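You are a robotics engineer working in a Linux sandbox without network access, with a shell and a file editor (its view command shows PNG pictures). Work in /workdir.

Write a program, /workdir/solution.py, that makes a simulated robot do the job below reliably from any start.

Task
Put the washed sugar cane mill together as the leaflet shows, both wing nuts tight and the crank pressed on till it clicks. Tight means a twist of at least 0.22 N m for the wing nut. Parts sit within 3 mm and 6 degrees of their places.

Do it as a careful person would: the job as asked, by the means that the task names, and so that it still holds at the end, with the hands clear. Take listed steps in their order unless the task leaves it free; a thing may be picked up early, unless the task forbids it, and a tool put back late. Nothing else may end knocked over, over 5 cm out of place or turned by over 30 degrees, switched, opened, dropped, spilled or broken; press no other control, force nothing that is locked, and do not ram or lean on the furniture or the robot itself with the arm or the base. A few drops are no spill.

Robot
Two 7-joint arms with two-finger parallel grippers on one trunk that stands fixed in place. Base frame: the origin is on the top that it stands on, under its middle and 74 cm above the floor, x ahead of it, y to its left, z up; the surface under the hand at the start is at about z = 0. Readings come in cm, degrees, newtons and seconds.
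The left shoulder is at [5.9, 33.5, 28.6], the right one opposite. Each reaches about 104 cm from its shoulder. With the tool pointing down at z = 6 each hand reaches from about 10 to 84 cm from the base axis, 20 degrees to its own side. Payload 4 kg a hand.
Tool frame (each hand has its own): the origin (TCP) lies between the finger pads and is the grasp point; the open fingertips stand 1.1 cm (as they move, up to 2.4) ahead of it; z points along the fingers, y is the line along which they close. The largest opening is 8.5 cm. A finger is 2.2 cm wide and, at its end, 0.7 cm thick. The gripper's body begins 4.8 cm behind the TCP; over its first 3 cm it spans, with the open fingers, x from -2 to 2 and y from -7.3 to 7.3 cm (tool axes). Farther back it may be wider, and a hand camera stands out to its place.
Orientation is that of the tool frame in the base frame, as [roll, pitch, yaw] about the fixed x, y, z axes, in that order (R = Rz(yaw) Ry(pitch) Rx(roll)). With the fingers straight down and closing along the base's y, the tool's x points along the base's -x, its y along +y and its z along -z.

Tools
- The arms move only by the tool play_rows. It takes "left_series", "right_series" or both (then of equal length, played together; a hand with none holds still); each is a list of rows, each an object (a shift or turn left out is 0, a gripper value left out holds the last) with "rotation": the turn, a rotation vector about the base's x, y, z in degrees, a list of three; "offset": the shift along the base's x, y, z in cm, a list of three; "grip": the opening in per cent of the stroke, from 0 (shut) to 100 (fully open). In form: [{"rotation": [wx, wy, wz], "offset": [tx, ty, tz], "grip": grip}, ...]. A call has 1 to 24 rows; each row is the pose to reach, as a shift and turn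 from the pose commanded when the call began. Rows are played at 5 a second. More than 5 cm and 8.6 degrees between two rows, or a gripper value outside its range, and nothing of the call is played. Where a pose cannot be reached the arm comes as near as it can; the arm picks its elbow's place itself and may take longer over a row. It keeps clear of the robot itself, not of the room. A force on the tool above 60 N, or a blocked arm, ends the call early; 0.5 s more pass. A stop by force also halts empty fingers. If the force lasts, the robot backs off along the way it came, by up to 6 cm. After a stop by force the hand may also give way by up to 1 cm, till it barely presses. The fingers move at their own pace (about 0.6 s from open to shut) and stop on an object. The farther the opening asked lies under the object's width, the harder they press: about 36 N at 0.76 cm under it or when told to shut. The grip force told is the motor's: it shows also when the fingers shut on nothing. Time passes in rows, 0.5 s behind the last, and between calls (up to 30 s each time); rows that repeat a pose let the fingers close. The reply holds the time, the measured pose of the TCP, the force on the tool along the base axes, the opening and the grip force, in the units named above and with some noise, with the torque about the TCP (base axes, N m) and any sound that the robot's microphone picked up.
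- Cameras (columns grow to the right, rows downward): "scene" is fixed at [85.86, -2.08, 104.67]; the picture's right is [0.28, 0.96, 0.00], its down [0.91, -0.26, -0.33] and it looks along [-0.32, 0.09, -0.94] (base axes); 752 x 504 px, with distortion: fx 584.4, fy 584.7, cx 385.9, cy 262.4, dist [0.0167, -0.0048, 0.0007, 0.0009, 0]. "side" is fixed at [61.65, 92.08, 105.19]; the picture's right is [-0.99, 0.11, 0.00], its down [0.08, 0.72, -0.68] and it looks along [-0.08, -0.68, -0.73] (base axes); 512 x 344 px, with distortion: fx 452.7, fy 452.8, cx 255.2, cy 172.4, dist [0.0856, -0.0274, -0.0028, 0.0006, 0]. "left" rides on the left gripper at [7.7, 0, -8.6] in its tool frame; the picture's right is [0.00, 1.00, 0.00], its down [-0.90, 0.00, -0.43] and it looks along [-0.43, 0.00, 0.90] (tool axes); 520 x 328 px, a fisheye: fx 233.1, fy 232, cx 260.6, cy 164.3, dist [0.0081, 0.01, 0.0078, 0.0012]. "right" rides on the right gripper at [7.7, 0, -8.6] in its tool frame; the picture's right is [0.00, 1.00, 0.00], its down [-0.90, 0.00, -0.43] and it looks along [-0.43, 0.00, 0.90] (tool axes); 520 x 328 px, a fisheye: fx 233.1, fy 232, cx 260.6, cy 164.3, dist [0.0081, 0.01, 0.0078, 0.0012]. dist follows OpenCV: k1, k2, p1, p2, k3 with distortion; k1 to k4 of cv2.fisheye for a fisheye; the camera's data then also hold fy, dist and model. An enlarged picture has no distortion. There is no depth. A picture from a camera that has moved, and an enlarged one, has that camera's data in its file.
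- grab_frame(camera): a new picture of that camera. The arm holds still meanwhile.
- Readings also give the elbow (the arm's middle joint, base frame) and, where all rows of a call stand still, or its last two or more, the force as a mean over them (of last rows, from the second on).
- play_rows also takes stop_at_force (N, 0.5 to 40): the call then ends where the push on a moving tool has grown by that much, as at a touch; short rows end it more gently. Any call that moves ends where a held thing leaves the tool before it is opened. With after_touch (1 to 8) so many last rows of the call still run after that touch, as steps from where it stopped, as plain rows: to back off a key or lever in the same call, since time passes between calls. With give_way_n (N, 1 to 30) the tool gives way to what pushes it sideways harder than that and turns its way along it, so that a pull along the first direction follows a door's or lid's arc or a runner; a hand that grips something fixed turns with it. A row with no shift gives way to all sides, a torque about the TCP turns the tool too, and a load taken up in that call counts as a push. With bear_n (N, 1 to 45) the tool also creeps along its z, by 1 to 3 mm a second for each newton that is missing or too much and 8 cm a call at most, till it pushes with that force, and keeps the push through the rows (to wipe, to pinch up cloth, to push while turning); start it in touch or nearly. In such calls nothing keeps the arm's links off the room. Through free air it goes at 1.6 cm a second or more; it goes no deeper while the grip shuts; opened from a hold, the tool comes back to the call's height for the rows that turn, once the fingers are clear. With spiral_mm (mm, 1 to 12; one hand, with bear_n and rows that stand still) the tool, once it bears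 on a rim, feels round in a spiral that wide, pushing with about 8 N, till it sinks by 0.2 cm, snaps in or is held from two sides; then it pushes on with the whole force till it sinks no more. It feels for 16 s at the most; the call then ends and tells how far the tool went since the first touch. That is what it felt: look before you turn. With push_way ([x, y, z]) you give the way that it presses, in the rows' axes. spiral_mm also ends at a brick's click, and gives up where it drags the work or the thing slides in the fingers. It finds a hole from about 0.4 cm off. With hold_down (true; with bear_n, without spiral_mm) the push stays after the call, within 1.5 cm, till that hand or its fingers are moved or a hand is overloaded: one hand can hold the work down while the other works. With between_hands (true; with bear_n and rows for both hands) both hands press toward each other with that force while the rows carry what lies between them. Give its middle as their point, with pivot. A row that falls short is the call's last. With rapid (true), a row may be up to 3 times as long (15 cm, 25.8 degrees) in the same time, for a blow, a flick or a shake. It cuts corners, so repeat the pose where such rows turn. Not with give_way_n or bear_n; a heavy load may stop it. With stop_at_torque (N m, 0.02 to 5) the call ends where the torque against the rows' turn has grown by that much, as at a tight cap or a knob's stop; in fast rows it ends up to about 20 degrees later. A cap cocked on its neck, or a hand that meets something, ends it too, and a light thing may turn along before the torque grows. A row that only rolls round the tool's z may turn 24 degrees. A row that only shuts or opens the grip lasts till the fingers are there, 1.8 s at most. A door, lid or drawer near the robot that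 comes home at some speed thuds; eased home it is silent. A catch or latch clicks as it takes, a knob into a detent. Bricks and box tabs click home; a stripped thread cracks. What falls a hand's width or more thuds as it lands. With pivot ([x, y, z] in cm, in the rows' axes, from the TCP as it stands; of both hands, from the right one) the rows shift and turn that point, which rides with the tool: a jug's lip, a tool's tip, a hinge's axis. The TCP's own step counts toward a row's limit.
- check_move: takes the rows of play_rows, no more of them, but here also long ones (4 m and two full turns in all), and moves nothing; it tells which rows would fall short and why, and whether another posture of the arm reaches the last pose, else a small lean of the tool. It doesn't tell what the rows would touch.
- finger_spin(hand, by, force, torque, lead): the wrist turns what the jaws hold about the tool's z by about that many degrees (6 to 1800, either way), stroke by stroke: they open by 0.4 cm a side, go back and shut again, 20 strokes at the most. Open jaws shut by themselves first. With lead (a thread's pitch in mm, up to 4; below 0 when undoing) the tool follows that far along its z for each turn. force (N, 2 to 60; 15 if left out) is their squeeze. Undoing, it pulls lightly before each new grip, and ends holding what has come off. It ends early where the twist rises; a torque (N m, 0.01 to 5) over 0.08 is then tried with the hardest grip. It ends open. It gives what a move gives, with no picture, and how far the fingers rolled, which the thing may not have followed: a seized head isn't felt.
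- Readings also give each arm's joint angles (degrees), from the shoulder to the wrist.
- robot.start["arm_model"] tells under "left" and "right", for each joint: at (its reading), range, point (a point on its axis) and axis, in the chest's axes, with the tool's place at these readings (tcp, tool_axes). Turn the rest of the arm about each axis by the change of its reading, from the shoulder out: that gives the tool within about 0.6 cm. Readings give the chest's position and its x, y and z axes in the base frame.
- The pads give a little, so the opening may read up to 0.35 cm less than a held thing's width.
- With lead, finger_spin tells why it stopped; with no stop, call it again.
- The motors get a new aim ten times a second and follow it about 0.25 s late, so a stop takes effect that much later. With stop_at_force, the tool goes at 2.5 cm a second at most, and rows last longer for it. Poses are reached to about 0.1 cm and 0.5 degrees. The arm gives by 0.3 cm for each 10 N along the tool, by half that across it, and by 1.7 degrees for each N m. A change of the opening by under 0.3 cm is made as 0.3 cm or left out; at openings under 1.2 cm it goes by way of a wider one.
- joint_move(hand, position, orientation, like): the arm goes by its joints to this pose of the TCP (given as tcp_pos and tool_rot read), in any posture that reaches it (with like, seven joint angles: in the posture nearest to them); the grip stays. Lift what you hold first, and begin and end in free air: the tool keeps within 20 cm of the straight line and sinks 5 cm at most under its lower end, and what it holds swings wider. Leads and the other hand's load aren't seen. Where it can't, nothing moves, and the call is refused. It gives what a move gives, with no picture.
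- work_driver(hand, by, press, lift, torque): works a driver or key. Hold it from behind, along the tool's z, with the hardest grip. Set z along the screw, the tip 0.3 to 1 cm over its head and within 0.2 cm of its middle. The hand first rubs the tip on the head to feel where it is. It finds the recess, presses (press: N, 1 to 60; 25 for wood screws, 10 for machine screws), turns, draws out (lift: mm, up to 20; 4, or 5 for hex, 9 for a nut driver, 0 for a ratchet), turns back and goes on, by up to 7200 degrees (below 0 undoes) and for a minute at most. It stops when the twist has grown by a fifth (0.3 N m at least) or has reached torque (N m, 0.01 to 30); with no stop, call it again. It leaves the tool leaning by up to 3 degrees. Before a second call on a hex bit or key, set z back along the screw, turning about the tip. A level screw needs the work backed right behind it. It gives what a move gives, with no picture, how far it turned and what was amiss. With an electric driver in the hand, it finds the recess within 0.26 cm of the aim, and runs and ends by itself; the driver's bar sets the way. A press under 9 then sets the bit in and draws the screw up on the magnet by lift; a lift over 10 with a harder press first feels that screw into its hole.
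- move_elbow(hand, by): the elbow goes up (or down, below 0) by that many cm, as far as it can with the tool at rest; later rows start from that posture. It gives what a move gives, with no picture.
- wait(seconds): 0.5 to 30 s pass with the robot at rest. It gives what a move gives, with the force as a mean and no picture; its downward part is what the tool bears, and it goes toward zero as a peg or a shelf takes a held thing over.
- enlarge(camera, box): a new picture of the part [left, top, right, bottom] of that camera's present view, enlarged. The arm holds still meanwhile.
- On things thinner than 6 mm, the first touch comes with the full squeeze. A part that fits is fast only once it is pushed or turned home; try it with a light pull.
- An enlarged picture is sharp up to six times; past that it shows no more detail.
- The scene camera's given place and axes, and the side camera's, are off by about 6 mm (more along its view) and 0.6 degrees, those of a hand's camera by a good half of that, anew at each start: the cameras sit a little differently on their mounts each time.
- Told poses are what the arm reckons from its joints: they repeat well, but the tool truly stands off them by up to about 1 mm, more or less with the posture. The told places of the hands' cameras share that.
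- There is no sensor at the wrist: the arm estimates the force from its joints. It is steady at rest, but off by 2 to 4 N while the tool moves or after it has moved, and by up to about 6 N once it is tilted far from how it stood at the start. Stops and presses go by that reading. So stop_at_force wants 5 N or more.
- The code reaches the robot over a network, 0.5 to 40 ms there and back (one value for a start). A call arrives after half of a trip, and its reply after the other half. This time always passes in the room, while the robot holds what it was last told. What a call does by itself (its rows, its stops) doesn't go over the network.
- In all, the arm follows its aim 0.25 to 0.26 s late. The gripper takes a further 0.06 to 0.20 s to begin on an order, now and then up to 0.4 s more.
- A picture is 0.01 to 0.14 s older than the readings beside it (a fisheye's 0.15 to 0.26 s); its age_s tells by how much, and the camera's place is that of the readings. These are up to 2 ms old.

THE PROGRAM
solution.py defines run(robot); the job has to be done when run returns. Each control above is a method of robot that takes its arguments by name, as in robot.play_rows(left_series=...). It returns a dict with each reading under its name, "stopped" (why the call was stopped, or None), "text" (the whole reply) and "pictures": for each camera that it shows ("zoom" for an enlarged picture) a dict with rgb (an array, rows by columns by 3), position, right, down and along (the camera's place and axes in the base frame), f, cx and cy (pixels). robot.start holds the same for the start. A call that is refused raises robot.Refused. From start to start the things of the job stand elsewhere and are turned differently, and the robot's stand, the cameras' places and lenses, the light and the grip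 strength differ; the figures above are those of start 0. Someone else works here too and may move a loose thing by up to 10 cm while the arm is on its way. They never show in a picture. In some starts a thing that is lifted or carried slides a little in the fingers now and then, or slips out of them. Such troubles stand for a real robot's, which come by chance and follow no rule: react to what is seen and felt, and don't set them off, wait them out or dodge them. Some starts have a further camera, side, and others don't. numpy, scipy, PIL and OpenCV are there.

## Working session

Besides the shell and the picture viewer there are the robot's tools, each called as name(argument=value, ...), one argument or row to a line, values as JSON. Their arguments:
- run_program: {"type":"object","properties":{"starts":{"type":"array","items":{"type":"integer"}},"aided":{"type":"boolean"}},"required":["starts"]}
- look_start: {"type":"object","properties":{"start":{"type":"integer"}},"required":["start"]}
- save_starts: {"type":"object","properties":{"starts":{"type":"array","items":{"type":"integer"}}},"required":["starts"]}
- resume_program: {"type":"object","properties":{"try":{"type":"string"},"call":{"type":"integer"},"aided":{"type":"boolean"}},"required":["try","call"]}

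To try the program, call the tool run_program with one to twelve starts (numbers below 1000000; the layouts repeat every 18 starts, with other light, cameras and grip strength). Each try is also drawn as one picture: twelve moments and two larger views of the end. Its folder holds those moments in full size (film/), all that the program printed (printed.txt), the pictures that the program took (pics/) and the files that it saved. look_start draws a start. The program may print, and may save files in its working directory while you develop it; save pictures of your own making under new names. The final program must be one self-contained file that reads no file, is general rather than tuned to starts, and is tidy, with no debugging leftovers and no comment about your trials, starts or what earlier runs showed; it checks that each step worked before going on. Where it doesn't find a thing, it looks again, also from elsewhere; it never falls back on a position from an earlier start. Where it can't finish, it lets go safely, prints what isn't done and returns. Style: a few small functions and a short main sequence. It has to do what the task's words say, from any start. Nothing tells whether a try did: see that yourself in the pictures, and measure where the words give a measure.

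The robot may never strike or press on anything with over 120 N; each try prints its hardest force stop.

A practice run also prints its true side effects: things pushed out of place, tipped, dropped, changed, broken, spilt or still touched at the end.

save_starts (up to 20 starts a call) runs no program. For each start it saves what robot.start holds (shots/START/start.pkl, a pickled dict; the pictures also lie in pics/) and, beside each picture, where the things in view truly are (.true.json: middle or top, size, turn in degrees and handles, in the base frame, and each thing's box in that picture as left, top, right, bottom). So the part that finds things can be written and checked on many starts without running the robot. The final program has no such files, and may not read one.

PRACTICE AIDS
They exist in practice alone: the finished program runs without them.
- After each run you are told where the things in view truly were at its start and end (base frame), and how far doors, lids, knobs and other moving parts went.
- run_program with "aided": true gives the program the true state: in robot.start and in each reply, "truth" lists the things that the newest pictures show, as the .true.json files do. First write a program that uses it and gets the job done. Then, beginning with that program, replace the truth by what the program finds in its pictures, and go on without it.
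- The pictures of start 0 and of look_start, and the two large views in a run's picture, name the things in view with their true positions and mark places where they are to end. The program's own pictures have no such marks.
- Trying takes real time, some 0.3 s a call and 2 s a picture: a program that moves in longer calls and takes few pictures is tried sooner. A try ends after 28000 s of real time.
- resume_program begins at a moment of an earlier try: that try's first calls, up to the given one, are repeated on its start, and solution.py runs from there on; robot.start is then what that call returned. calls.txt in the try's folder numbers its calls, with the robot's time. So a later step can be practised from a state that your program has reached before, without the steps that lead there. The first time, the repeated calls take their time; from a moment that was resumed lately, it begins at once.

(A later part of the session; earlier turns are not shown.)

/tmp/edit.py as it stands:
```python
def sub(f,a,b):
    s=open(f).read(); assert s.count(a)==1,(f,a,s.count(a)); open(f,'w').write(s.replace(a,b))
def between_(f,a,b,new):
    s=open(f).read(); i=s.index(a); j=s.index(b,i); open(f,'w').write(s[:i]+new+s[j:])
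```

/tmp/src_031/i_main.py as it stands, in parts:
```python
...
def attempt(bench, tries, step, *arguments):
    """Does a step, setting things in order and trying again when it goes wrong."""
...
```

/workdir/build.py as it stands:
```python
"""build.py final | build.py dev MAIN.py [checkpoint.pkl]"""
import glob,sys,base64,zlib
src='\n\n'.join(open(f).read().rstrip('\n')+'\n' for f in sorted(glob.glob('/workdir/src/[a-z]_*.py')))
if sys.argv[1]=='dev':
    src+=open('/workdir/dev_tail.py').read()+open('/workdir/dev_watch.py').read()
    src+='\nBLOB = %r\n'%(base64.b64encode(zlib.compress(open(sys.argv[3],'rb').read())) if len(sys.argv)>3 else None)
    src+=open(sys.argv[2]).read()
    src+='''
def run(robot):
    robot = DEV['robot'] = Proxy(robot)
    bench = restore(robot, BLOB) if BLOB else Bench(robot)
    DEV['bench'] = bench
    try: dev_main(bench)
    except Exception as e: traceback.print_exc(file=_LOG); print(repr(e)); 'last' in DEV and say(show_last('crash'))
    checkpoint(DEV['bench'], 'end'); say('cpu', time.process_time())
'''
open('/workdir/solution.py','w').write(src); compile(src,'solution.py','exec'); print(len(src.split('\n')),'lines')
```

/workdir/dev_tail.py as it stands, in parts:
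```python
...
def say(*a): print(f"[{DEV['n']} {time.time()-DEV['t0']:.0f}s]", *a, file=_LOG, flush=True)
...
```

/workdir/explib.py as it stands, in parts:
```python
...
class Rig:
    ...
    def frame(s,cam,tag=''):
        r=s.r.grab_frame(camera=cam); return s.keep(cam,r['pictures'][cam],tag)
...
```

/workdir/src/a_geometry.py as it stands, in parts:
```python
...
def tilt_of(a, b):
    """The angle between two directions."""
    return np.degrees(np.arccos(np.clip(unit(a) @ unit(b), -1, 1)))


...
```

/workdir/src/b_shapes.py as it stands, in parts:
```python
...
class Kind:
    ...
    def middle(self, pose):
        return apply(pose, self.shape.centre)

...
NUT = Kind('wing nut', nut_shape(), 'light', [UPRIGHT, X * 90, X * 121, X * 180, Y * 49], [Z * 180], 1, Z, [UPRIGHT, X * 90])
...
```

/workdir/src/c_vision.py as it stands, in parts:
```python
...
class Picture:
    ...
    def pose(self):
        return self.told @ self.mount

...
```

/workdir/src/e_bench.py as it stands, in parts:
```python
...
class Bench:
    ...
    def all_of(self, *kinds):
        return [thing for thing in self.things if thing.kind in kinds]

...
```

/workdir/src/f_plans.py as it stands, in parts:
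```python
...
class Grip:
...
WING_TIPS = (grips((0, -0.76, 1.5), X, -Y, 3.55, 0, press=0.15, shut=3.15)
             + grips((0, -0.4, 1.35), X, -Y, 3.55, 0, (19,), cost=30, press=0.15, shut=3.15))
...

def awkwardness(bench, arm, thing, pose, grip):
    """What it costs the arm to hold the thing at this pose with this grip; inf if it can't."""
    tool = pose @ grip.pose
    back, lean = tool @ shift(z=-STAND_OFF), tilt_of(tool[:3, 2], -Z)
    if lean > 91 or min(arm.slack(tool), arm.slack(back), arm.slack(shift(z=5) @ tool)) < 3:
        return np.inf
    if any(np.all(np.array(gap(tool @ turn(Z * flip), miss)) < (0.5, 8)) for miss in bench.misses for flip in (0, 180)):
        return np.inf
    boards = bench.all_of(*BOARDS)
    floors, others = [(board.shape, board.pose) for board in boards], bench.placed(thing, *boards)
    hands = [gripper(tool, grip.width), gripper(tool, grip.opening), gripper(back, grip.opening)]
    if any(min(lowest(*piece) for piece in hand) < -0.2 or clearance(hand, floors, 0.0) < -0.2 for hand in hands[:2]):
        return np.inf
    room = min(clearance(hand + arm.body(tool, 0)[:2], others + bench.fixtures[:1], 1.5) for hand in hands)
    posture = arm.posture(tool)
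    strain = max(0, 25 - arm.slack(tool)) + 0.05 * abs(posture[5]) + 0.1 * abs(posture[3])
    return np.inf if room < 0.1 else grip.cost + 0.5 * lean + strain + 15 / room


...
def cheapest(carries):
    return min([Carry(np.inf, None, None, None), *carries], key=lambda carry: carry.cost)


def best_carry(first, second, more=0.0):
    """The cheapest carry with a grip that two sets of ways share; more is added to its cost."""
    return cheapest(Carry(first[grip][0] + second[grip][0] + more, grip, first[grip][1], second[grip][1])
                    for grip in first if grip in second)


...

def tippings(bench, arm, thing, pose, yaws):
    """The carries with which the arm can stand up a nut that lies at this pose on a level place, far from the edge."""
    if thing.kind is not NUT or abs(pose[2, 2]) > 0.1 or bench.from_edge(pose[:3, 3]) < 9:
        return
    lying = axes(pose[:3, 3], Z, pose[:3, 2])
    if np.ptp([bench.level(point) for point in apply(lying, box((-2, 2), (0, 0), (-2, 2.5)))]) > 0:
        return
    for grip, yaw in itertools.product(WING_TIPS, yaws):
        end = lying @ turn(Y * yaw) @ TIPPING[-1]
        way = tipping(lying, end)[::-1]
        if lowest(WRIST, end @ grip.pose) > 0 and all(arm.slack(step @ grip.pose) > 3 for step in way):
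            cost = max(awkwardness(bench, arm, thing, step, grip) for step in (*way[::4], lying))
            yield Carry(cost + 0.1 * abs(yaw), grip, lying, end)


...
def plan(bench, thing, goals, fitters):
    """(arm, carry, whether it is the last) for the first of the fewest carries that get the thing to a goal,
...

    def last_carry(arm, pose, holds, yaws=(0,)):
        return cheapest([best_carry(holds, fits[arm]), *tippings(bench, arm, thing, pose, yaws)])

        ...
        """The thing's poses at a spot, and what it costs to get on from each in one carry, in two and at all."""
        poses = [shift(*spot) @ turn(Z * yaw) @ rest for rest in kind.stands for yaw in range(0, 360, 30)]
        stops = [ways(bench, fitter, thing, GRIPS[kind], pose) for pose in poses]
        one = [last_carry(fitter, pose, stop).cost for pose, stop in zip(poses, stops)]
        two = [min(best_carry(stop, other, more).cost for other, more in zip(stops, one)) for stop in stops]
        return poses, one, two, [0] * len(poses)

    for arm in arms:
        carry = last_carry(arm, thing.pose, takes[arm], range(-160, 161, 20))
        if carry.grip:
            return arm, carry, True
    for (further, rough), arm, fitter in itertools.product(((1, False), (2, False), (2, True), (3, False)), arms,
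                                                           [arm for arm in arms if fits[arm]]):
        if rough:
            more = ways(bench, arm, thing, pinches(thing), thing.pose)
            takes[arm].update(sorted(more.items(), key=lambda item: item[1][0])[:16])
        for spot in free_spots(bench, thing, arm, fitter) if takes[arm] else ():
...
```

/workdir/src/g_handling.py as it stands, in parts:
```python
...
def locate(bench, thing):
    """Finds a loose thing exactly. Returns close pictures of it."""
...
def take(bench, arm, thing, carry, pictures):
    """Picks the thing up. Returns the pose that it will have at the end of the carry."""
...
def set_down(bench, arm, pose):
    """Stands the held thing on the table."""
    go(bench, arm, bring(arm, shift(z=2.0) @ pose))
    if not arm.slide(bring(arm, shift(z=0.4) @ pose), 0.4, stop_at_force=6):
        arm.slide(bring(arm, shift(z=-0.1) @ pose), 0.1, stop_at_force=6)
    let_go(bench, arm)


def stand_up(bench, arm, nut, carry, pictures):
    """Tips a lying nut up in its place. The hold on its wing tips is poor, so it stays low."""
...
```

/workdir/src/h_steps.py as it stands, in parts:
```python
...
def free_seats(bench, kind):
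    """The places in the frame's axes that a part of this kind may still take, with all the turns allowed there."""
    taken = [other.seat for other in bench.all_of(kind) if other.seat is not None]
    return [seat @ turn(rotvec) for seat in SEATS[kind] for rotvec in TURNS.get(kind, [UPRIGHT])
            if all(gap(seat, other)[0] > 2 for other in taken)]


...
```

View /tmp/a.png

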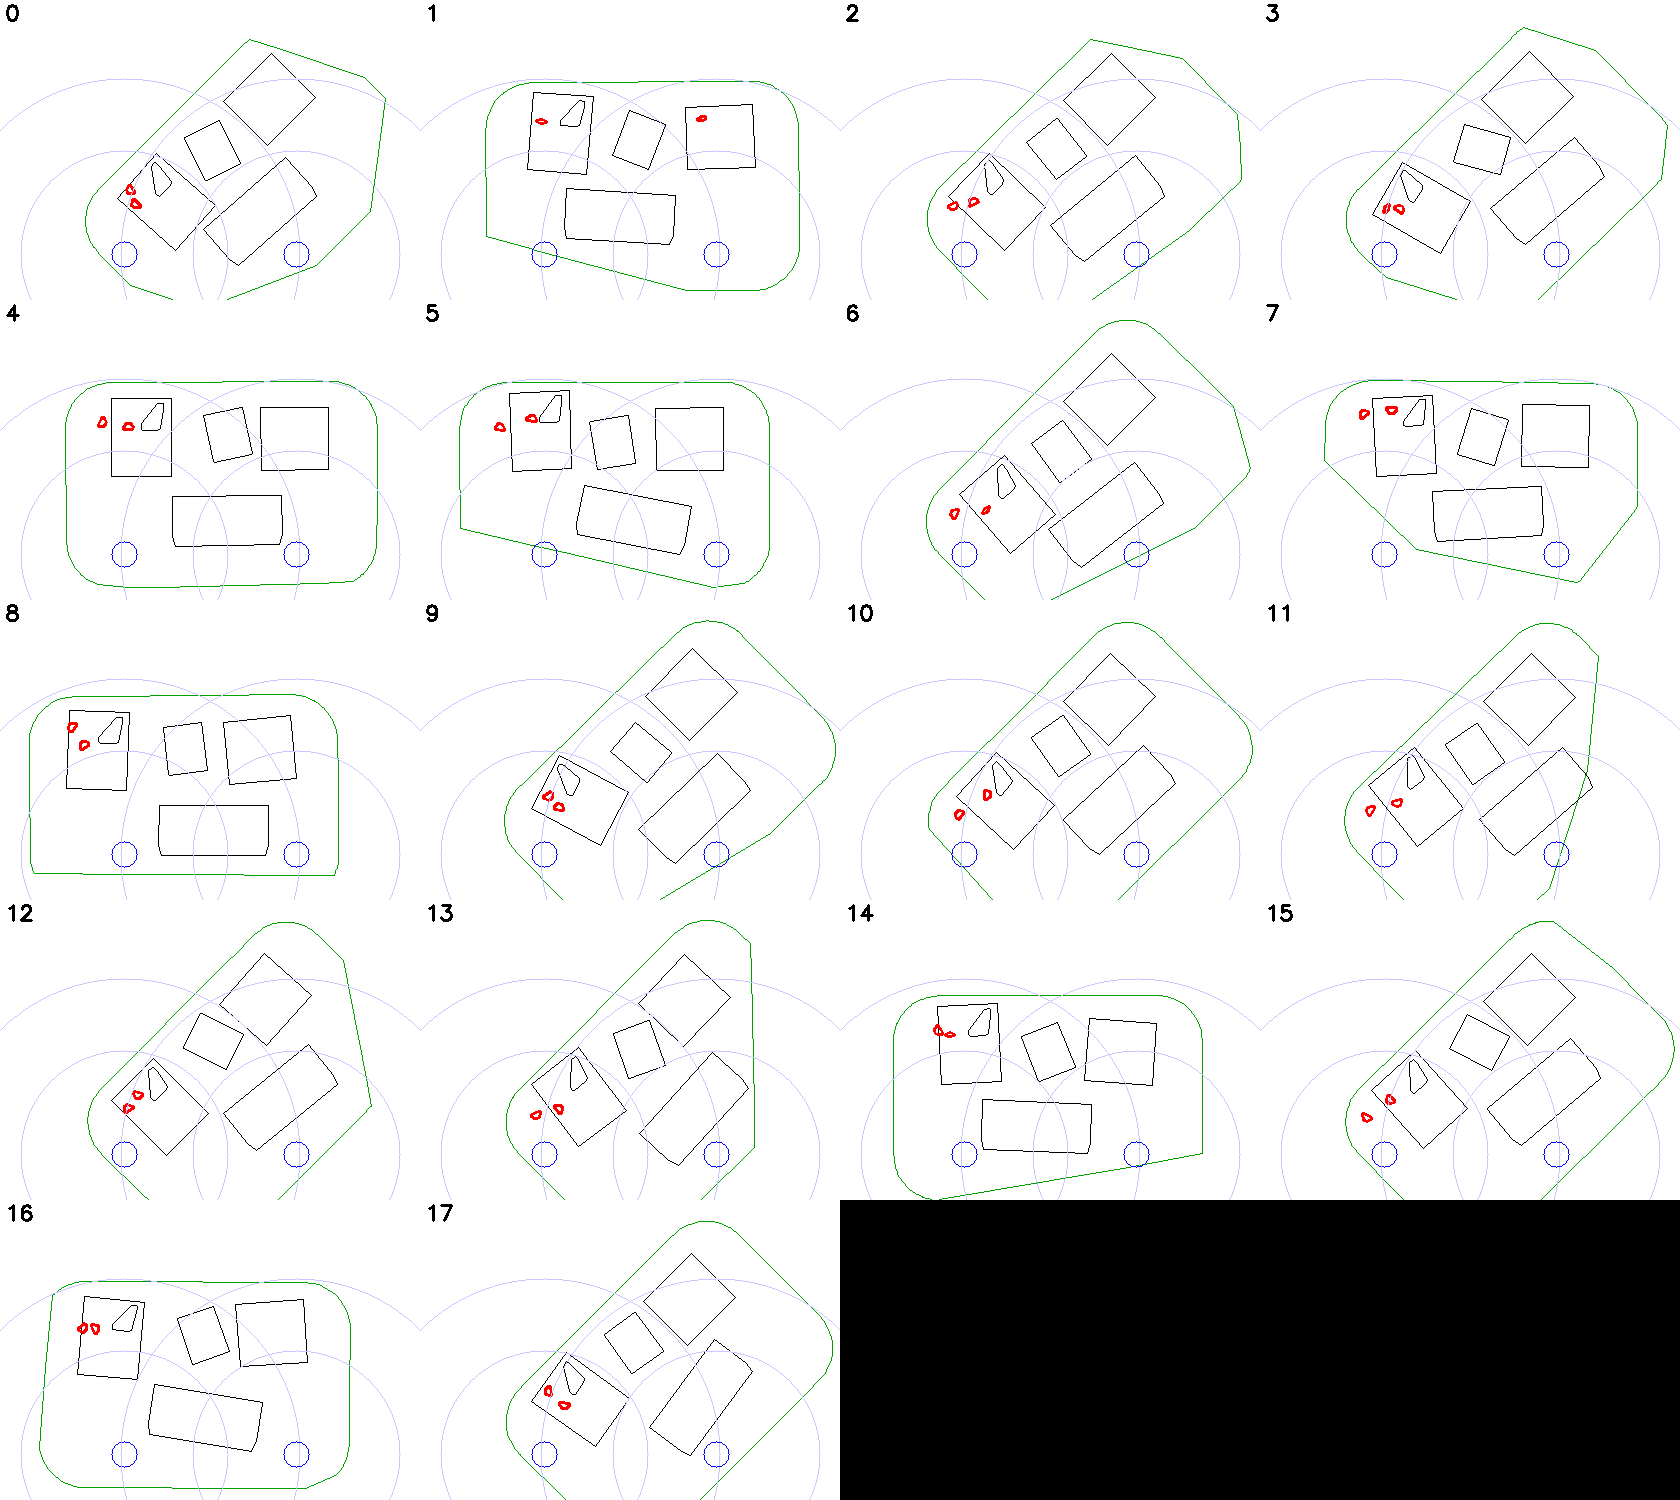

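```bash
cd /workdir && python3 - <<'E'
exec(open('/tmp/edit.py').read())
f='src/f_plans.py'
sub(f,"def awkwardness(bench, arm, thing, pose, grip):","def awkwardness(bench, arm, thing, pose, grip, least_room=0.1):")
sub(f,"np.inf if room < 0.1 else","np.inf if room < least_room else")
sub(f,"awkwardness(bench, arm, thing, step, grip) for step in (*way","awkwardness(bench, arm, thing, step, grip, 0.5) for step in (*way")
E
(python3 t_plan.py all 0 1 2 3 4 5 6 7 8 > /tmp/p1.txt 2>&1 &  python3 t_plan.py all 9 10 11 12 13 14 15 16 17 > /tmp/p2.txt 2>&1; wait); cat /tmp/p1.txt /tmp/p2.txt | sed 's/ slack (\([0-9-]*\),.*/ s\1/; s/H[0-9.]* lean.*rows/rows/' | cut -c1-460
```

```text
0 yaw 117 | pan r1(64) | sieve r0(27) | roller l5(77) | block r0(75) | block r4@54,-40d31(141) r0(71) | roller l1(50) | plate r1(35) | nut r3@31,11d21(120 7s) lT3/0(82) l1(60) | nut r3@31,11d20(129) lT3/0(82) l0(63) | crank l0(118) H-1.2 lean 24 r-1.2 gap 3.8 holder (90, 'cam', np.float64(1.0), 'room', np.float64(0.9)) rows 1252 s6
1 yaw 69 | pan r1(62) | sieve !!! no hand has a grip for the sieve @[ 59. -29.   3.] | roller l0(44) | block r1(77) | block r0(77) | roller l1(34) | plate r0(40) | nut l1(42) | nut rP1.7@50,-29d9(325) r0(43) | crank l0(95) H-1.2 lean 24 r-1.2 gap 2.9 holder (90, 'cam', np.float64(1.0), 'room', np.float64(0.9)) rows 918 s8
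2 yaw 128 | pan r0(61) | sieve r0(28) | roller l1(77) | block r0(75) | block r0(75) | roller l5(75) | plate r0(32) | nut r2@45,14d24(123 5s) lT0/-160(87) l0(43) | nut lP2.0@28,-2d39(531 8s) r2@29,-4d2(139) rT3/-0(78) r0(64) | crank l0(121) H-1.2 lean 24 r-1.2 gap 3.8 holder (90, 'cam', np.float64(1.0), 'room', np.float64(0.9)) rows 1331 s5
3 yaw 165 | pan r5(112) | sieve r1(37) | roller l5(83) | block r1(74) | block r0(74) | roller l1(50) | plate r0(37) | nut r4@45,15d23(140 3s) lT3/0(68) l0(43) | nut lP1.5@16,-4d37(333) r0(60) | crank l3(160) H-0.9 lean 24 r-0.9 gap 2.0 holder (105, 'cam', np.float64(-1.0), 'room', np.float64(0.9)) rows 1141 s4
4 yaw 102 | pan r0(62) | sieve r0(28) | roller l1(41) | block r0(71) | block r0(72) | roller l1(32) | plate r0(56) | nut l2@53,45d6(92) lT0/0(67) l0(38) | nut l3@50,35d7(99) lT3/-0(68) l1(42) | crank l0(97) H-1.2 lean 24 r-1.2 gap 3.8 holder (90, 'cam', np.float64(1.0), 'room', np.float64(0.9)) rows 1060 s3
5 yaw 99 | pan r0(60) | sieve r0(27) | roller l0(44) | block r0(75) | block r0(74) | roller l1(33) | plate r0(32) | nut l2@52,40d8(96) lT3/0(69) l0(39) | nut lT0/-60(65) l1(38) | crank l0(96) H-1.2 lean 24 r-1.2 gap 3.8 holder (90, 'cam', np.float64(1.0), 'room', np.float64(0.9)) rows 1032 s6
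6 yaw 127 | pan r5(144) | sieve r0(28) | roller l2(78) | block r0(88) | block r0(75) | roller l1(52) | plate r0(34) | nut lP1.5@28,-5d30(296 4s) r0(55) | nut r6@29,9d29(182) lT3/0(82) l0(54) | crank l0(119) H-1.2 lean 24 r-1.2 gap 3.8 holder (90, 'cam', np.float64(1.0), 'room', np.float64(0.9)) rows 1150 s5
7 yaw 73 | pan r1(63) | sieve r0(26) | roller l0(43) | block r0(74) | block r0(77) | roller l1(34) | plate r0(39) | nut lT2/-80(82) l0(36) | nut lT0/60(64) l0(36) | crank l0(95) H-1.2 lean 24 r-1.2 gap 3.8 holder (90, 'cam', np.float64(1.0), 'room', np.float64(0.9)) rows 953 s8
8 yaw 97 | pan r1(67) | sieve r0(26) | roller l0(45) | block r0(92) | block r0(81) | roller l1(39) | plate r0(40) | nut l3@45,51d5(105) lT3/-0(68) l0(42) | nut l3@45,51d11(99) lT3/-0(68) l1(41) | crank l0(98) H-1.2 lean 24 r-1.2 gap 3.8 holder (90, 'cam', np.float64(1.0), 'room', np.float64(0.9)) rows 1068 s6
9 yaw 140 | pan r1(60) | sieve r0(27) | roller l1(70) | block r0(72) | block r4@54,-40d28(141) r0(71) | roller l1(47) | plate r1(31) | nut r2@46,15d24(136 4s) lT3/0(80) l0(43) | nut r3@46,15d24(110) lT3/0(80) l0(44) | crank l0(122) H-1.2 lean 24 r-1.2 gap 3.8 holder (90, 'cam', np.float64(1.0), 'room', np.float64(0.9)) rows 1239 s4
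10 yaw 126 | pan r1(68) | sieve r0(28) | roller l2(76) | block r0(71) | block r14@67,-29d25(222 4s) r0(71) | roller l1(50) | plate r0(32) | nut r2@31,10d14(138 7s) lT3/-0(75) l0(52) | nut r6@31,10d28(154 4s) lT3/-0(75) l0(52) | crank l0(117) H-1.2 lean 24 r-1.2 gap 3.8 holder (90, 'cam', np.float64(1.0), 'room', np.float64(0.9)) rows 1264 s6
11 yaw 125 | pan r1(61) | sieve r0(27) | roller l1(71) | block r0(73) | block r0(72) | roller l5(77) | plate r0(32) | nut lP2.2@29,10d30(429 5s) r2@28,11d1(107) r2@28,11d0(108) r2@28,11d0(108) r2@28,11d0(108) r2@28,11d0(108) r2@28,11d0(108) r2@28,11d0(108) !!! the wing nut does not come to sit in its place @[28. 10.  1.] | nut lP3.6@38,8d24(642 3s) l0(167) | crank l0(116) H-1.2 lean 24 r-1.2 gap 3.8 holder (90, 'cam', np.float64(1.0), 'room', np.float64(0.
12 yaw 154 | pan r1(71) | sieve r0(26) | roller l5(82) | block r0(83) | block r0(73) | roller l5(77) | plate r0(29) | nut r5@38,7d24(161) lT3/-20(84) l0(51) | nut r7@29,-2d35(197 6s) r2@32,-2d3(147) rT3/0(92) r0(49) | crank l0(123) H-1.2 lean 24 r-1.2 gap 2.9 holder (90, 'cam', np.float64(1.0), 'room', np.float64(0.9)) rows 1278 s4
13 yaw 110 | pan r0(61) | sieve r0(27) | roller l1(67) | block r0(74) | block r0(75) | roller l5(77) | plate r0(30) | nut r4@30,-4d32(223 7s) rT3/-60(92) r1(65) | nut lP3.6@45,10d35(464 4s) l0(42) | crank l0(115) H-1.2 lean 24 r-1.2 gap 3.8 holder (90, 'cam', np.float64(1.0), 'room', np.float64(0.9)) rows 1132 s3
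14 yaw 112 | pan r1(72) | sieve r0(27) | roller l1(41) | block r0(75) | block r0(76) | roller l1(35) | plate r2(72) | nut lP2.2@50,50d7(461) lT0/-120(77) l0(40) | nut l0(42) | crank l0(97) H-1.2 lean 24 r-1.2 gap 3.8 holder (90, 'cam', np.float64(1.0), 'room', np.float64(0.9)) rows 1093 s6
15 yaw 152 | pan r3(72) | sieve r1(27) | roller l1(79) | block r0(75) | block r0(76) | roller l5(76) | plate r0(30) | nut r3@39,6d28(107) lT3/0(77) l0(44) | nut lP2.2@38,6d39(430 3s) l2@37,4d2(150) lT3/0(77) r0(43) | crank l0(119) H-1.2 lean 24 r-1.2 gap 3.8 holder (90, 'cam', np.float64(1.0), 'room', np.float64(0.9)) rows 1286 s7
16 yaw 109 | pan r1(62) | sieve r0(35) | roller l1(41) | block r0(78) | block r0(75) | roller l1(33) | plate r0(37) | nut l3@50,19d29(121) lT2/-0(89) l0(42) | nut lT3/-40(79) l1(38) | crank l0(96) H-1.2 lean 24 r-1.2 gap 3.8 holder (90, 'cam', np.float64(1.0), 'room', np.float64(0.9)) rows 1072 s7
17 yaw 126 | pan r9(187) | sieve r0(28) | roller l2(78) | block r15@53,-42d29(200) r0(71) | block r0(74) | roller l1(50) | plate r0(33) | nut l7@32,12d21(156 4s) lT3/0(78) l0(52) | nut lP2.2@44,11d25(421 5s) l2@45,13d2(129 3s) lT0/20(72) l0(42) | crank l0(119) H-1.2 lean 24 r-1.2 gap 3.8 holder (90, 'cam', np.float64(1.0), 'room', np.float64(0.9)) rows 1200 s5
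```

```bash
cd /workdir && python3 - <<'E'
exec(open('/tmp/edit.py').read())
f='src/f_plans.py'
sub(f,"def tippings(bench, arm, thing, pose, yaws):","def tippings(bench, arm, thing, pose, yaws=(0,), least_room=0.8):")
sub(f,"step, grip, 0.5) for step in (*way","step, grip, least_room) for step in (*way")
sub(f,'''    def last_carry(arm, pose, holds, yaws=(0,)):
        return cheapest([best_carry(holds, fits[arm]), *tippings(bench, arm, thing, pose, yaws)])''','''    def last_carry(arm, pose, holds, *freedom):
        return cheapest([best_carry(holds, fits[arm]), *tippings(bench, arm, thing, pose, *freedom)])''')
sub(f,"range(-160, 161, 20))","range(-160, 161, 20), 0.3)")
E
(python3 t_plan.py NUT 0 2 3 4 5 6 7 8 > /tmp/p1.txt 2>&1 &  python3 t_plan.py NUT 9 10 11 12 13 14 15 16 17 > /tmp/p2.txt 2>&1; wait); cat /tmp/p1.txt /tmp/p2.txt | sed 's/ slack (\([0-9-]*\),.*/ s\1/' | cut -c1-260
cat > m_nuts.py <<'E'
def dev_main(bench):
    for doubtful in attempt(bench, 3, survey):
        attempt(bench, 2, locate, doubtful)
    def upright(bench, nut):
        for k in range(5):
            pictures = locate(bench, nut)
            say('PRINT nut at', nut.middle.round(1).tolist(), 'tilt', round(tilt_of(nut.pose[:3, 2], Z)), len(pictures), 'views')
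            goals = [bench.frame.pose @ seat for seat in free_seats(bench, NUT)]
            arm, carry, final = plan(bench, nut, goals, bench.arms)
            if carry.grip in WING_TIPS:
                stand_up(bench, arm, nut, carry, pictures); continue
            if final: return
            set_down(bench, arm, take(bench, arm, nut, carry, pictures))
    for nut in bench.all_of(NUT):
        attempt(bench, 4, upright, nut)
E
python3 build.py dev m_nuts.py
```

```text
0 yaw 117 | nut l7@32,-5d37(77 12s) r2@44,-18d18(130) rT0/20(74) r1(48) | nut lP3.6@42,10d26(586 7s) l0(50) rows 526 s5
2 yaw 128 | nut r3@30,-3d33(136 7s) rT3/0(80) r1(66) | nut lP2.0@28,-2d39(531 8s) r2@29,-4d2(139) rT3/-0(78) r0(64) rows 696 s3
3 yaw 165 | nut r4@45,15d23(140 3s) lT3/0(68) l0(43) | nut lP1.5@16,-4d37(333) r0(60) rows 506 s4
4 yaw 102 | nut l2@53,45d6(92) lT0/0(67) l0(38) | nut l3@50,35d7(99) lT3/-0(68) l1(42) rows 433 s7
5 yaw 99 | nut l2@52,40d8(96) lT3/0(69) l0(39) | nut lT0/-60(65) l1(38) rows 405 s6
6 yaw 127 | nut lP1.5@28,-5d30(296 4s) r0(55) | nut r6@29,9d29(182 3s) lT3/0(82) l0(54) rows 539 s6
7 yaw 73 | nut lT2/-80(82) l0(36) | nut lT0/60(64) l0(36) rows 351 s9
8 yaw 97 | nut l3@45,51d5(105) lT3/-0(68) l0(42) | nut l3@45,51d11(99) lT3/-0(68) l1(41) rows 443 s11
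9 yaw 140 | nut r2@46,15d24(136 4s) lT3/0(80) l0(43) | nut r3@46,15d24(110) lT3/0(80) l0(44) rows 586 s7
10 yaw 126 | nut r2@31,10d14(138 7s) lT3/-0(75) l0(52) | nut r6@31,10d28(154 3s) lT3/-0(75) l0(52) rows 585 s6
11 yaw 125 | nut lP2.2@29,10d30(429 5s) r2@28,11d1(107) lT3/20(110) l0(55) | nut lP3.6@38,8d24(642 3s) l0(167) rows 544 s5
12 yaw 154 | nut r3@31,-3d32(123 6s) rT3/-0(74) r0(60) | nut r7@29,-2d35(197 7s) r2@42,-17d20(127 4s) rT3/-0(68) r0(48) rows 627 s4
13 yaw 110 | nut r4@30,-4d32(223 7s) rT3/-60(92) r1(65) | nut lP3.6@45,10d35(464 4s) l0(42) rows 502 s3
14 yaw 112 | nut lP2.2@50,50d7(461) lT0/-120(77) l0(40) | nut l0(42) rows 423 s6
15 yaw 152 | nut r3@31,12d20(107 4s) lT3/0(78) l0(54) | nut lP2.2@32,12d32(426 4s) l3@31,12d1(142) lT3/0(78) l0(54) rows 559 s4
16 yaw 109 | nut l3@50,19d29(121) lT2/-0(89) l0(42) | nut lT3/-40(79) l1(38) rows 406 s7
17 yaw 126 | nut l7@32,12d21(156 3s) lT3/0(78) l0(52) | nut lP2.2@44,11d25(421 5s) l2@45,13d2(129 3s) lT0/20(72) l0(42) rows 503 s5
2007 lines
```

run_program(
  starts=[70,61,72,62,67,59],
  aided=true,
)

```text
start 70: the program ran to its end; ended at 431 s after 254 calls; force stops 0; side effects: none; picture: runs/039_start70/film.png
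truly, at the start (base frame, cm): blue mill frame middle [51.9, 2.8, 7.6], turned 109.0 degrees; juice pan middle [58.8, -33.5, 1.9], turned -130.0 degrees; sieve plate middle [59.8, -17.5, 2.9], turned 95.0 degrees; grooved lower roller middle [47.2, 37.4, 2.8], turned 170.0 degrees; fluted drive roller middle [39.9, 39.6, 2.8], turned 172.0 degrees; brass bearing block middle [56.8, -20.3, 2.4], turned 26.0 degrees; brass bearing block middle [51.3, -13.2, 2.4], turned -11.0 degrees; blue top plate middle [44.9, -18.7, 2.0], turned 95.0 degrees; wing nut middle [54.3, 44.2, 1.5], turned -157.0 degrees; wing nut middle [54.2, 49.0, 1.6], turned 125.0 degrees; mill crank middle [58.4, 33.0, 2.1], turned 174.0 degrees; cane mill leaflet middle [19.9, 2.1, 13.3], turned 80.0 degrees; wide dark parts board middle [52.8, -23.6, 0.9], turned 95.0 degrees; long dark parts board middle [50.8, 38.0, 0.8], turned 84.0 degrees
truly, at the end (base frame, cm): blue mill frame middle [51.9, 2.8, 7.6], turned 109.0 degrees; juice pan middle [58.8, -33.5, 1.9], turned -130.0 degrees; sieve plate middle [59.8, -17.5, 2.9], turned 95.0 degrees; grooved lower roller middle [47.2, 37.4, 2.8], turned 170.0 degrees; fluted drive roller middle [39.9, 39.6, 2.8], turned 173.0 degrees; brass bearing block middle [56.8, -20.3, 2.4], turned 26.0 degrees; brass bearing block middle [51.3, -13.2, 2.4], turned -11.0 degrees; blue top plate middle [44.9, -18.7, 2.0], turned 95.0 degrees; wing nut middle [39.2, 17.8, 1.1], turned 141.0 degrees; wing nut middle [49.4, 18.1, 0.7], turned 121.0 degrees; mill crank middle [58.4, 33.0, 2.1], turned 174.0 degrees; cane mill leaflet middle [19.9, 2.1, 13.3], turned 80.0 degrees; long dark parts board middle [50.8, 38.0, 0.8], turned 84.0 degrees

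start 61: the program ran to its end; ended at 222 s after 135 calls; force stops 0; side effects: none; picture: runs/039_start61/film.png
truly, at the start (base frame, cm): blue mill frame middle [51.3, -4.7, 7.6], turned 73.0 degrees; juice pan middle [51.0, -47.6, 1.7], turned -5.0 degrees; sieve plate middle [59.3, -27.2, 2.9], turned 90.0 degrees; grooved lower roller middle [48.5, 24.0, 2.8], turned -178.0 degrees; fluted drive roller middle [40.9, 25.1, 2.8], turned -177.0 degrees; brass bearing block middle [54.4, -33.7, 2.4], turned -123.0 degrees; brass bearing block middle [54.9, -21.2, 2.4], turned 27.0 degrees; blue top plate middle [44.3, -27.2, 2.0], turned 90.0 degrees; wing nut middle [61.0, 30.4, 1.6], turned 84.0 degrees; wing nut middle [59.5, 41.0, 0.8], turned -49.0 degrees; mill crank middle [60.2, 21.5, 2.1], turned -177.0 degrees; long dark parts board middle [51.9, 25.2, 0.8], turned 93.0 degrees; cane mill leaflet middle [21.6, -6.7, 13.3], turned 93.0 degrees; wide dark parts board middle [51.8, -32.7, 0.9], turned 90.0 degrees
truly, at the end (base frame, cm): blue mill frame middle [51.3, -4.7, 7.6], turned 73.0 degrees; juice pan middle [51.0, -47.6, 1.7], turned -5.0 degrees; sieve plate middle [59.3, -27.2, 2.9], turned 90.0 degrees; grooved lower roller middle [48.5, 24.0, 2.8], turned -178.0 degrees; fluted drive roller middle [40.9, 25.1, 2.8], turned -177.0 degrees; brass bearing block middle [54.4, -33.7, 2.4], turned -123.0 degrees; brass bearing block middle [54.9, -21.2, 2.4], turned 27.0 degrees; blue top plate middle [44.3, -27.2, 2.0], turned 90.0 degrees; wing nut middle [62.5, 26.5, 1.9], turned -15.0 degrees; wing nut middle [60.3, 42.5, 1.1], turned 13.0 degrees; mill crank middle [60.2, 21.5, 2.1], turned -177.0 degrees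; long dark parts board middle [51.9, 25.2, 0.8], turned 93.0 degrees

start 72: the program ran to its end; ended at 641 s after 380 calls; force stops 0; side effects: none; picture: runs/039_start72/film.png
truly, at the start (base frame, cm): blue mill frame middle [46.1, -0.7, 7.6], turned 117.0 degrees; juice pan middle [74.0, -26.2, 1.9], turned -133.0 degrees; sieve plate middle [67.2, -13.4, 2.9], turned 135.0 degrees; grooved lower roller middle [24.7, 13.7, 2.8], turned -132.0 degrees; fluted drive roller middle [18.7, 9.0, 2.8], turned -131.0 degrees; brass bearing block middle [74.7, -16.9, 2.4], turned 35.0 degrees; brass bearing block middle [56.5, -15.2, 2.4], turned 155.0 degrees; blue top plate middle [54.3, -25.0, 1.6], turned 46.0 degrees; wing nut middle [25.3, 28.7, 1.6], turned 44.0 degrees; wing nut middle [30.7, 30.6, 1.6], turned 38.0 degrees; mill crank middle [34.7, 20.3, 2.1], turned -131.0 degrees; cane mill leaflet middle [22.2, -19.2, 13.3], turned 131.0 degrees; long dark parts board middle [26.2, 17.0, 0.8], turned 139.0 degrees
truly, at the end (base frame, cm): blue mill frame middle [46.1, -0.7, 7.6], turned 117.0 degrees; juice pan middle [74.0, -26.2, 1.9], turned -133.0 degrees; sieve plate middle [67.2, -13.4, 2.9], turned 135.0 degrees; grooved lower roller middle [24.7, 13.7, 2.8], turned -132.0 degrees; fluted drive roller middle [18.7, 9.0, 2.8], turned -131.0 degrees; brass bearing block middle [74.7, -16.9, 2.4], turned 35.0 degrees; brass bearing block middle [56.5, -15.2, 2.4], turned 155.0 degrees; blue top plate middle [54.3, -25.0, 1.6], turned 46.0 degrees; wing nut middle [51.6, -49.5, 1.1], turned 164.0 degrees; wing nut middle [54.6, -38.6, 1.1], turned 16.0 degrees; mill crank middle [34.7, 20.3, 2.1], turned -131.0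 degrees; wide dark parts board middle [65.8, -22.6, 0.9], turned 135.0 degrees; cane mill leaflet middle [22.2, -19.2, 13.3], turned 131.0 degrees

start 62: the program ran to its end; ended at 517 s after 300 calls; force stops 0; side effects: none; picture: runs/039_start62/film.png
truly, at the start (base frame, cm): blue mill frame middle [46.7, 9.7, 7.6], turned 97.0 degrees; juice pan middle [44.1, -35.1, 1.7], turned 147.0 degrees; sieve plate middle [53.2, -12.8, 2.9], turned 96.0 degrees; grooved lower roller middle [42.6, 42.4, 2.8], turned 174.0 degrees; fluted drive roller middle [35.2, 44.1, 2.8], turned 175.0 degrees; brass bearing block middle [46.4, -19.4, 2.4], turned 18.0 degrees; brass bearing block middle [46.7, -3.5, 1.6], turned 118.0 degrees; blue top plate middle [38.3, -14.3, 2.0], turned 96.0 degrees; wing nut middle [48.5, 49.3, 1.5], turned -55.0 degrees; wing nut middle [55.5, 53.9, 1.5], turned -34.0 degrees; mill crank middle [54.1, 38.7, 2.1], turned 178.0 degrees; long dark parts board middle [46.2, 43.2, 0.8], turned 88.0 degrees; cane mill leaflet middle [15.7, -0.9, 13.3], turned 90.0 degrees; wide dark parts board middle [46.3, -19.0, 0.9], turned 96.0 degrees
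truly, at the end (base frame, cm): blue mill frame middle [46.7, 9.7, 7.6], turned 97.0 degrees; juice pan middle [44.1, -35.1, 1.7], turned 147.0 degrees; sieve plate middle [53.2, -12.8, 2.9], turned 96.0 degrees; grooved lower roller middle [42.6, 42.4, 2.8], turned 174.0 degrees; fluted drive roller middle [35.2, 44.1, 2.8], turned 176.0 degrees; brass bearing block middle [46.4, -19.4, 2.4], turned 18.0 degrees; brass bearing block middle [46.7, -3.5, 1.6], turned 118.0 degrees; blue top plate middle [38.3, -14.3, 2.0], turned 96.0 degrees; wing nut middle [47.2, 49.5, 1.5], turned 30.0 degrees; wing nut middle [54.2, 49.6, 1.9], turned -13.0 degrees; mill crank middle [54.1, 38.7, 2.1], turned 178.0 degrees; long dark parts board middle [46.2, 43.2, 0.8], turned 88.0 degrees

start 67: the program ran to its end; ended at 454 s after 256 calls; force stops 0; side effects: none; picture: runs/039_start67/film.png
truly, at the start (base frame, cm): blue mill frame middle [46.5, -3.4, 7.6], turned 110.0 degrees; juice pan middle [79.0, -22.4, 1.9], turned -22.0 degrees; sieve plate middle [66.6, -11.4, 2.9], turned 136.0 degrees; grooved lower roller middle [26.0, 17.1, 2.8], turned -144.0 degrees; fluted drive roller middle [19.2, 13.7, 2.8], turned -143.0 degrees; brass bearing block middle [69.2, -17.8, 2.4], turned 162.0 degrees; brass bearing block middle [63.0, -15.4, 2.4], turned 42.0 degrees; blue top plate middle [54.3, -23.4, 1.6], turned 72.0 degrees; wing nut middle [23.9, 27.4, 1.6], turned -138.0 degrees; wing nut middle [21.3, 36.2, 0.8], turned 116.0 degrees; mill crank middle [37.2, 21.5, 2.1], turned -143.0 degrees; cane mill leaflet middle [23.4, -24.4, 13.3], turned 138.0 degrees; long dark parts board middle [28.2, 20.0, 0.8], turned 127.0 degrees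; wide dark parts board middle [65.4, -20.6, 0.9], turned 136.0 degrees
truly, at the end (base frame, cm): blue mill frame middle [46.5, -3.4, 7.6], turned 110.0 degrees; juice pan middle [79.0, -22.4, 1.9], turned -22.0 degrees; sieve plate middle [66.6, -11.4, 2.9], turned 136.0 degrees; grooved lower roller middle [26.0, 17.1, 2.8], turned -144.0 degrees; fluted drive roller middle [19.2, 13.7, 2.8], turned -142.0 degrees; brass bearing block middle [69.2, -17.8, 2.4], turned 162.0 degrees; brass bearing block middle [63.0, -15.4, 2.4], turned 42.0 degrees; blue top plate middle [54.3, -23.4, 1.6], turned 72.0 degrees; wing nut middle [47.9, 13.0, 1.1], turned -23.0 degrees; wing nut middle [28.7, -8.1, 0.7], turned 114.0 degrees; mill crank middle [37.2, 21.5, 2.1], turned -143.0 degrees; cane mill leaflet middle [23.4, -24.4, 13.3], turned 138.0 degrees; long dark parts board middle [28.2, 20.0, 0.8], turned 127.0 degrees; wide dark parts board middle [65.4, -20.6, 0.9], turned 136.0 degrees

start 59: the program ran to its end; ended at 380 s after 242 calls; force stops 0; side effects: none; picture: runs/039_start59/film.png
truly, at the start (base frame, cm): blue mill frame middle [49.2, 6.8, 7.6], turned 99.0 degrees; juice pan middle [50.5, -30.3, 1.9], turned 90.0 degrees; sieve plate middle [58.0, -17.0, 2.9], turned 90.0 degrees; grooved lower roller middle [50.3, 33.4, 2.8], turned -178.0 degrees; fluted drive roller middle [42.7, 34.4, 2.8], turned -177.0 degrees; brass bearing block middle [51.3, -39.9, 1.6], turned 97.0 degrees; brass bearing block middle [53.8, -7.3, 1.6], turned -30.0 degrees; blue top plate middle [46.5, -16.3, 2.0], turned 179.0 degrees; wing nut middle [58.5, 38.0, 1.6], turned -99.0 degrees; wing nut middle [55.2, 50.2, 0.8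], turned -94.0 degrees; mill crank middle [62.0, 30.7, 2.1], turned -177.0 degrees; long dark parts board middle [53.7, 34.5, 0.8], turned 93.0 degrees; cane mill leaflet middle [19.5, -1.0, 13.3], turned 79.0 degrees; wide dark parts board middle [50.5, -22.5, 0.9], turned 90.0 degrees
truly, at the end (base frame, cm): blue mill frame middle [49.2, 6.8, 7.6], turned 99.0 degrees; juice pan middle [50.5, -30.3, 1.9], turned 90.0 degrees; sieve plate middle [58.0, -17.0, 2.9], turned 90.0 degrees; grooved lower roller middle [50.3, 33.4, 2.8], turned -178.0 degrees; fluted drive roller middle [42.7, 34.4, 2.8], turned -177.0 degrees; brass bearing block middle [51.3, -39.9, 1.6], turned 97.0 degrees; brass bearing block middle [53.8, -7.3, 1.6], turned -30.0 degrees; blue top plate middle [46.5, -16.3, 2.0], turned 179.0 degrees; wing nut middle [41.1, 54.0, 0.7], turned 30.0 degrees; wing nut middle [50.3, 52.3, 1.1], turned -150.0 degrees; mill crank middle [62.0, 30.7, 2.1], turned -177.0 degrees; long dark parts board middle [53.7, 34.5, 0.8], turned 93.0 degrees
```

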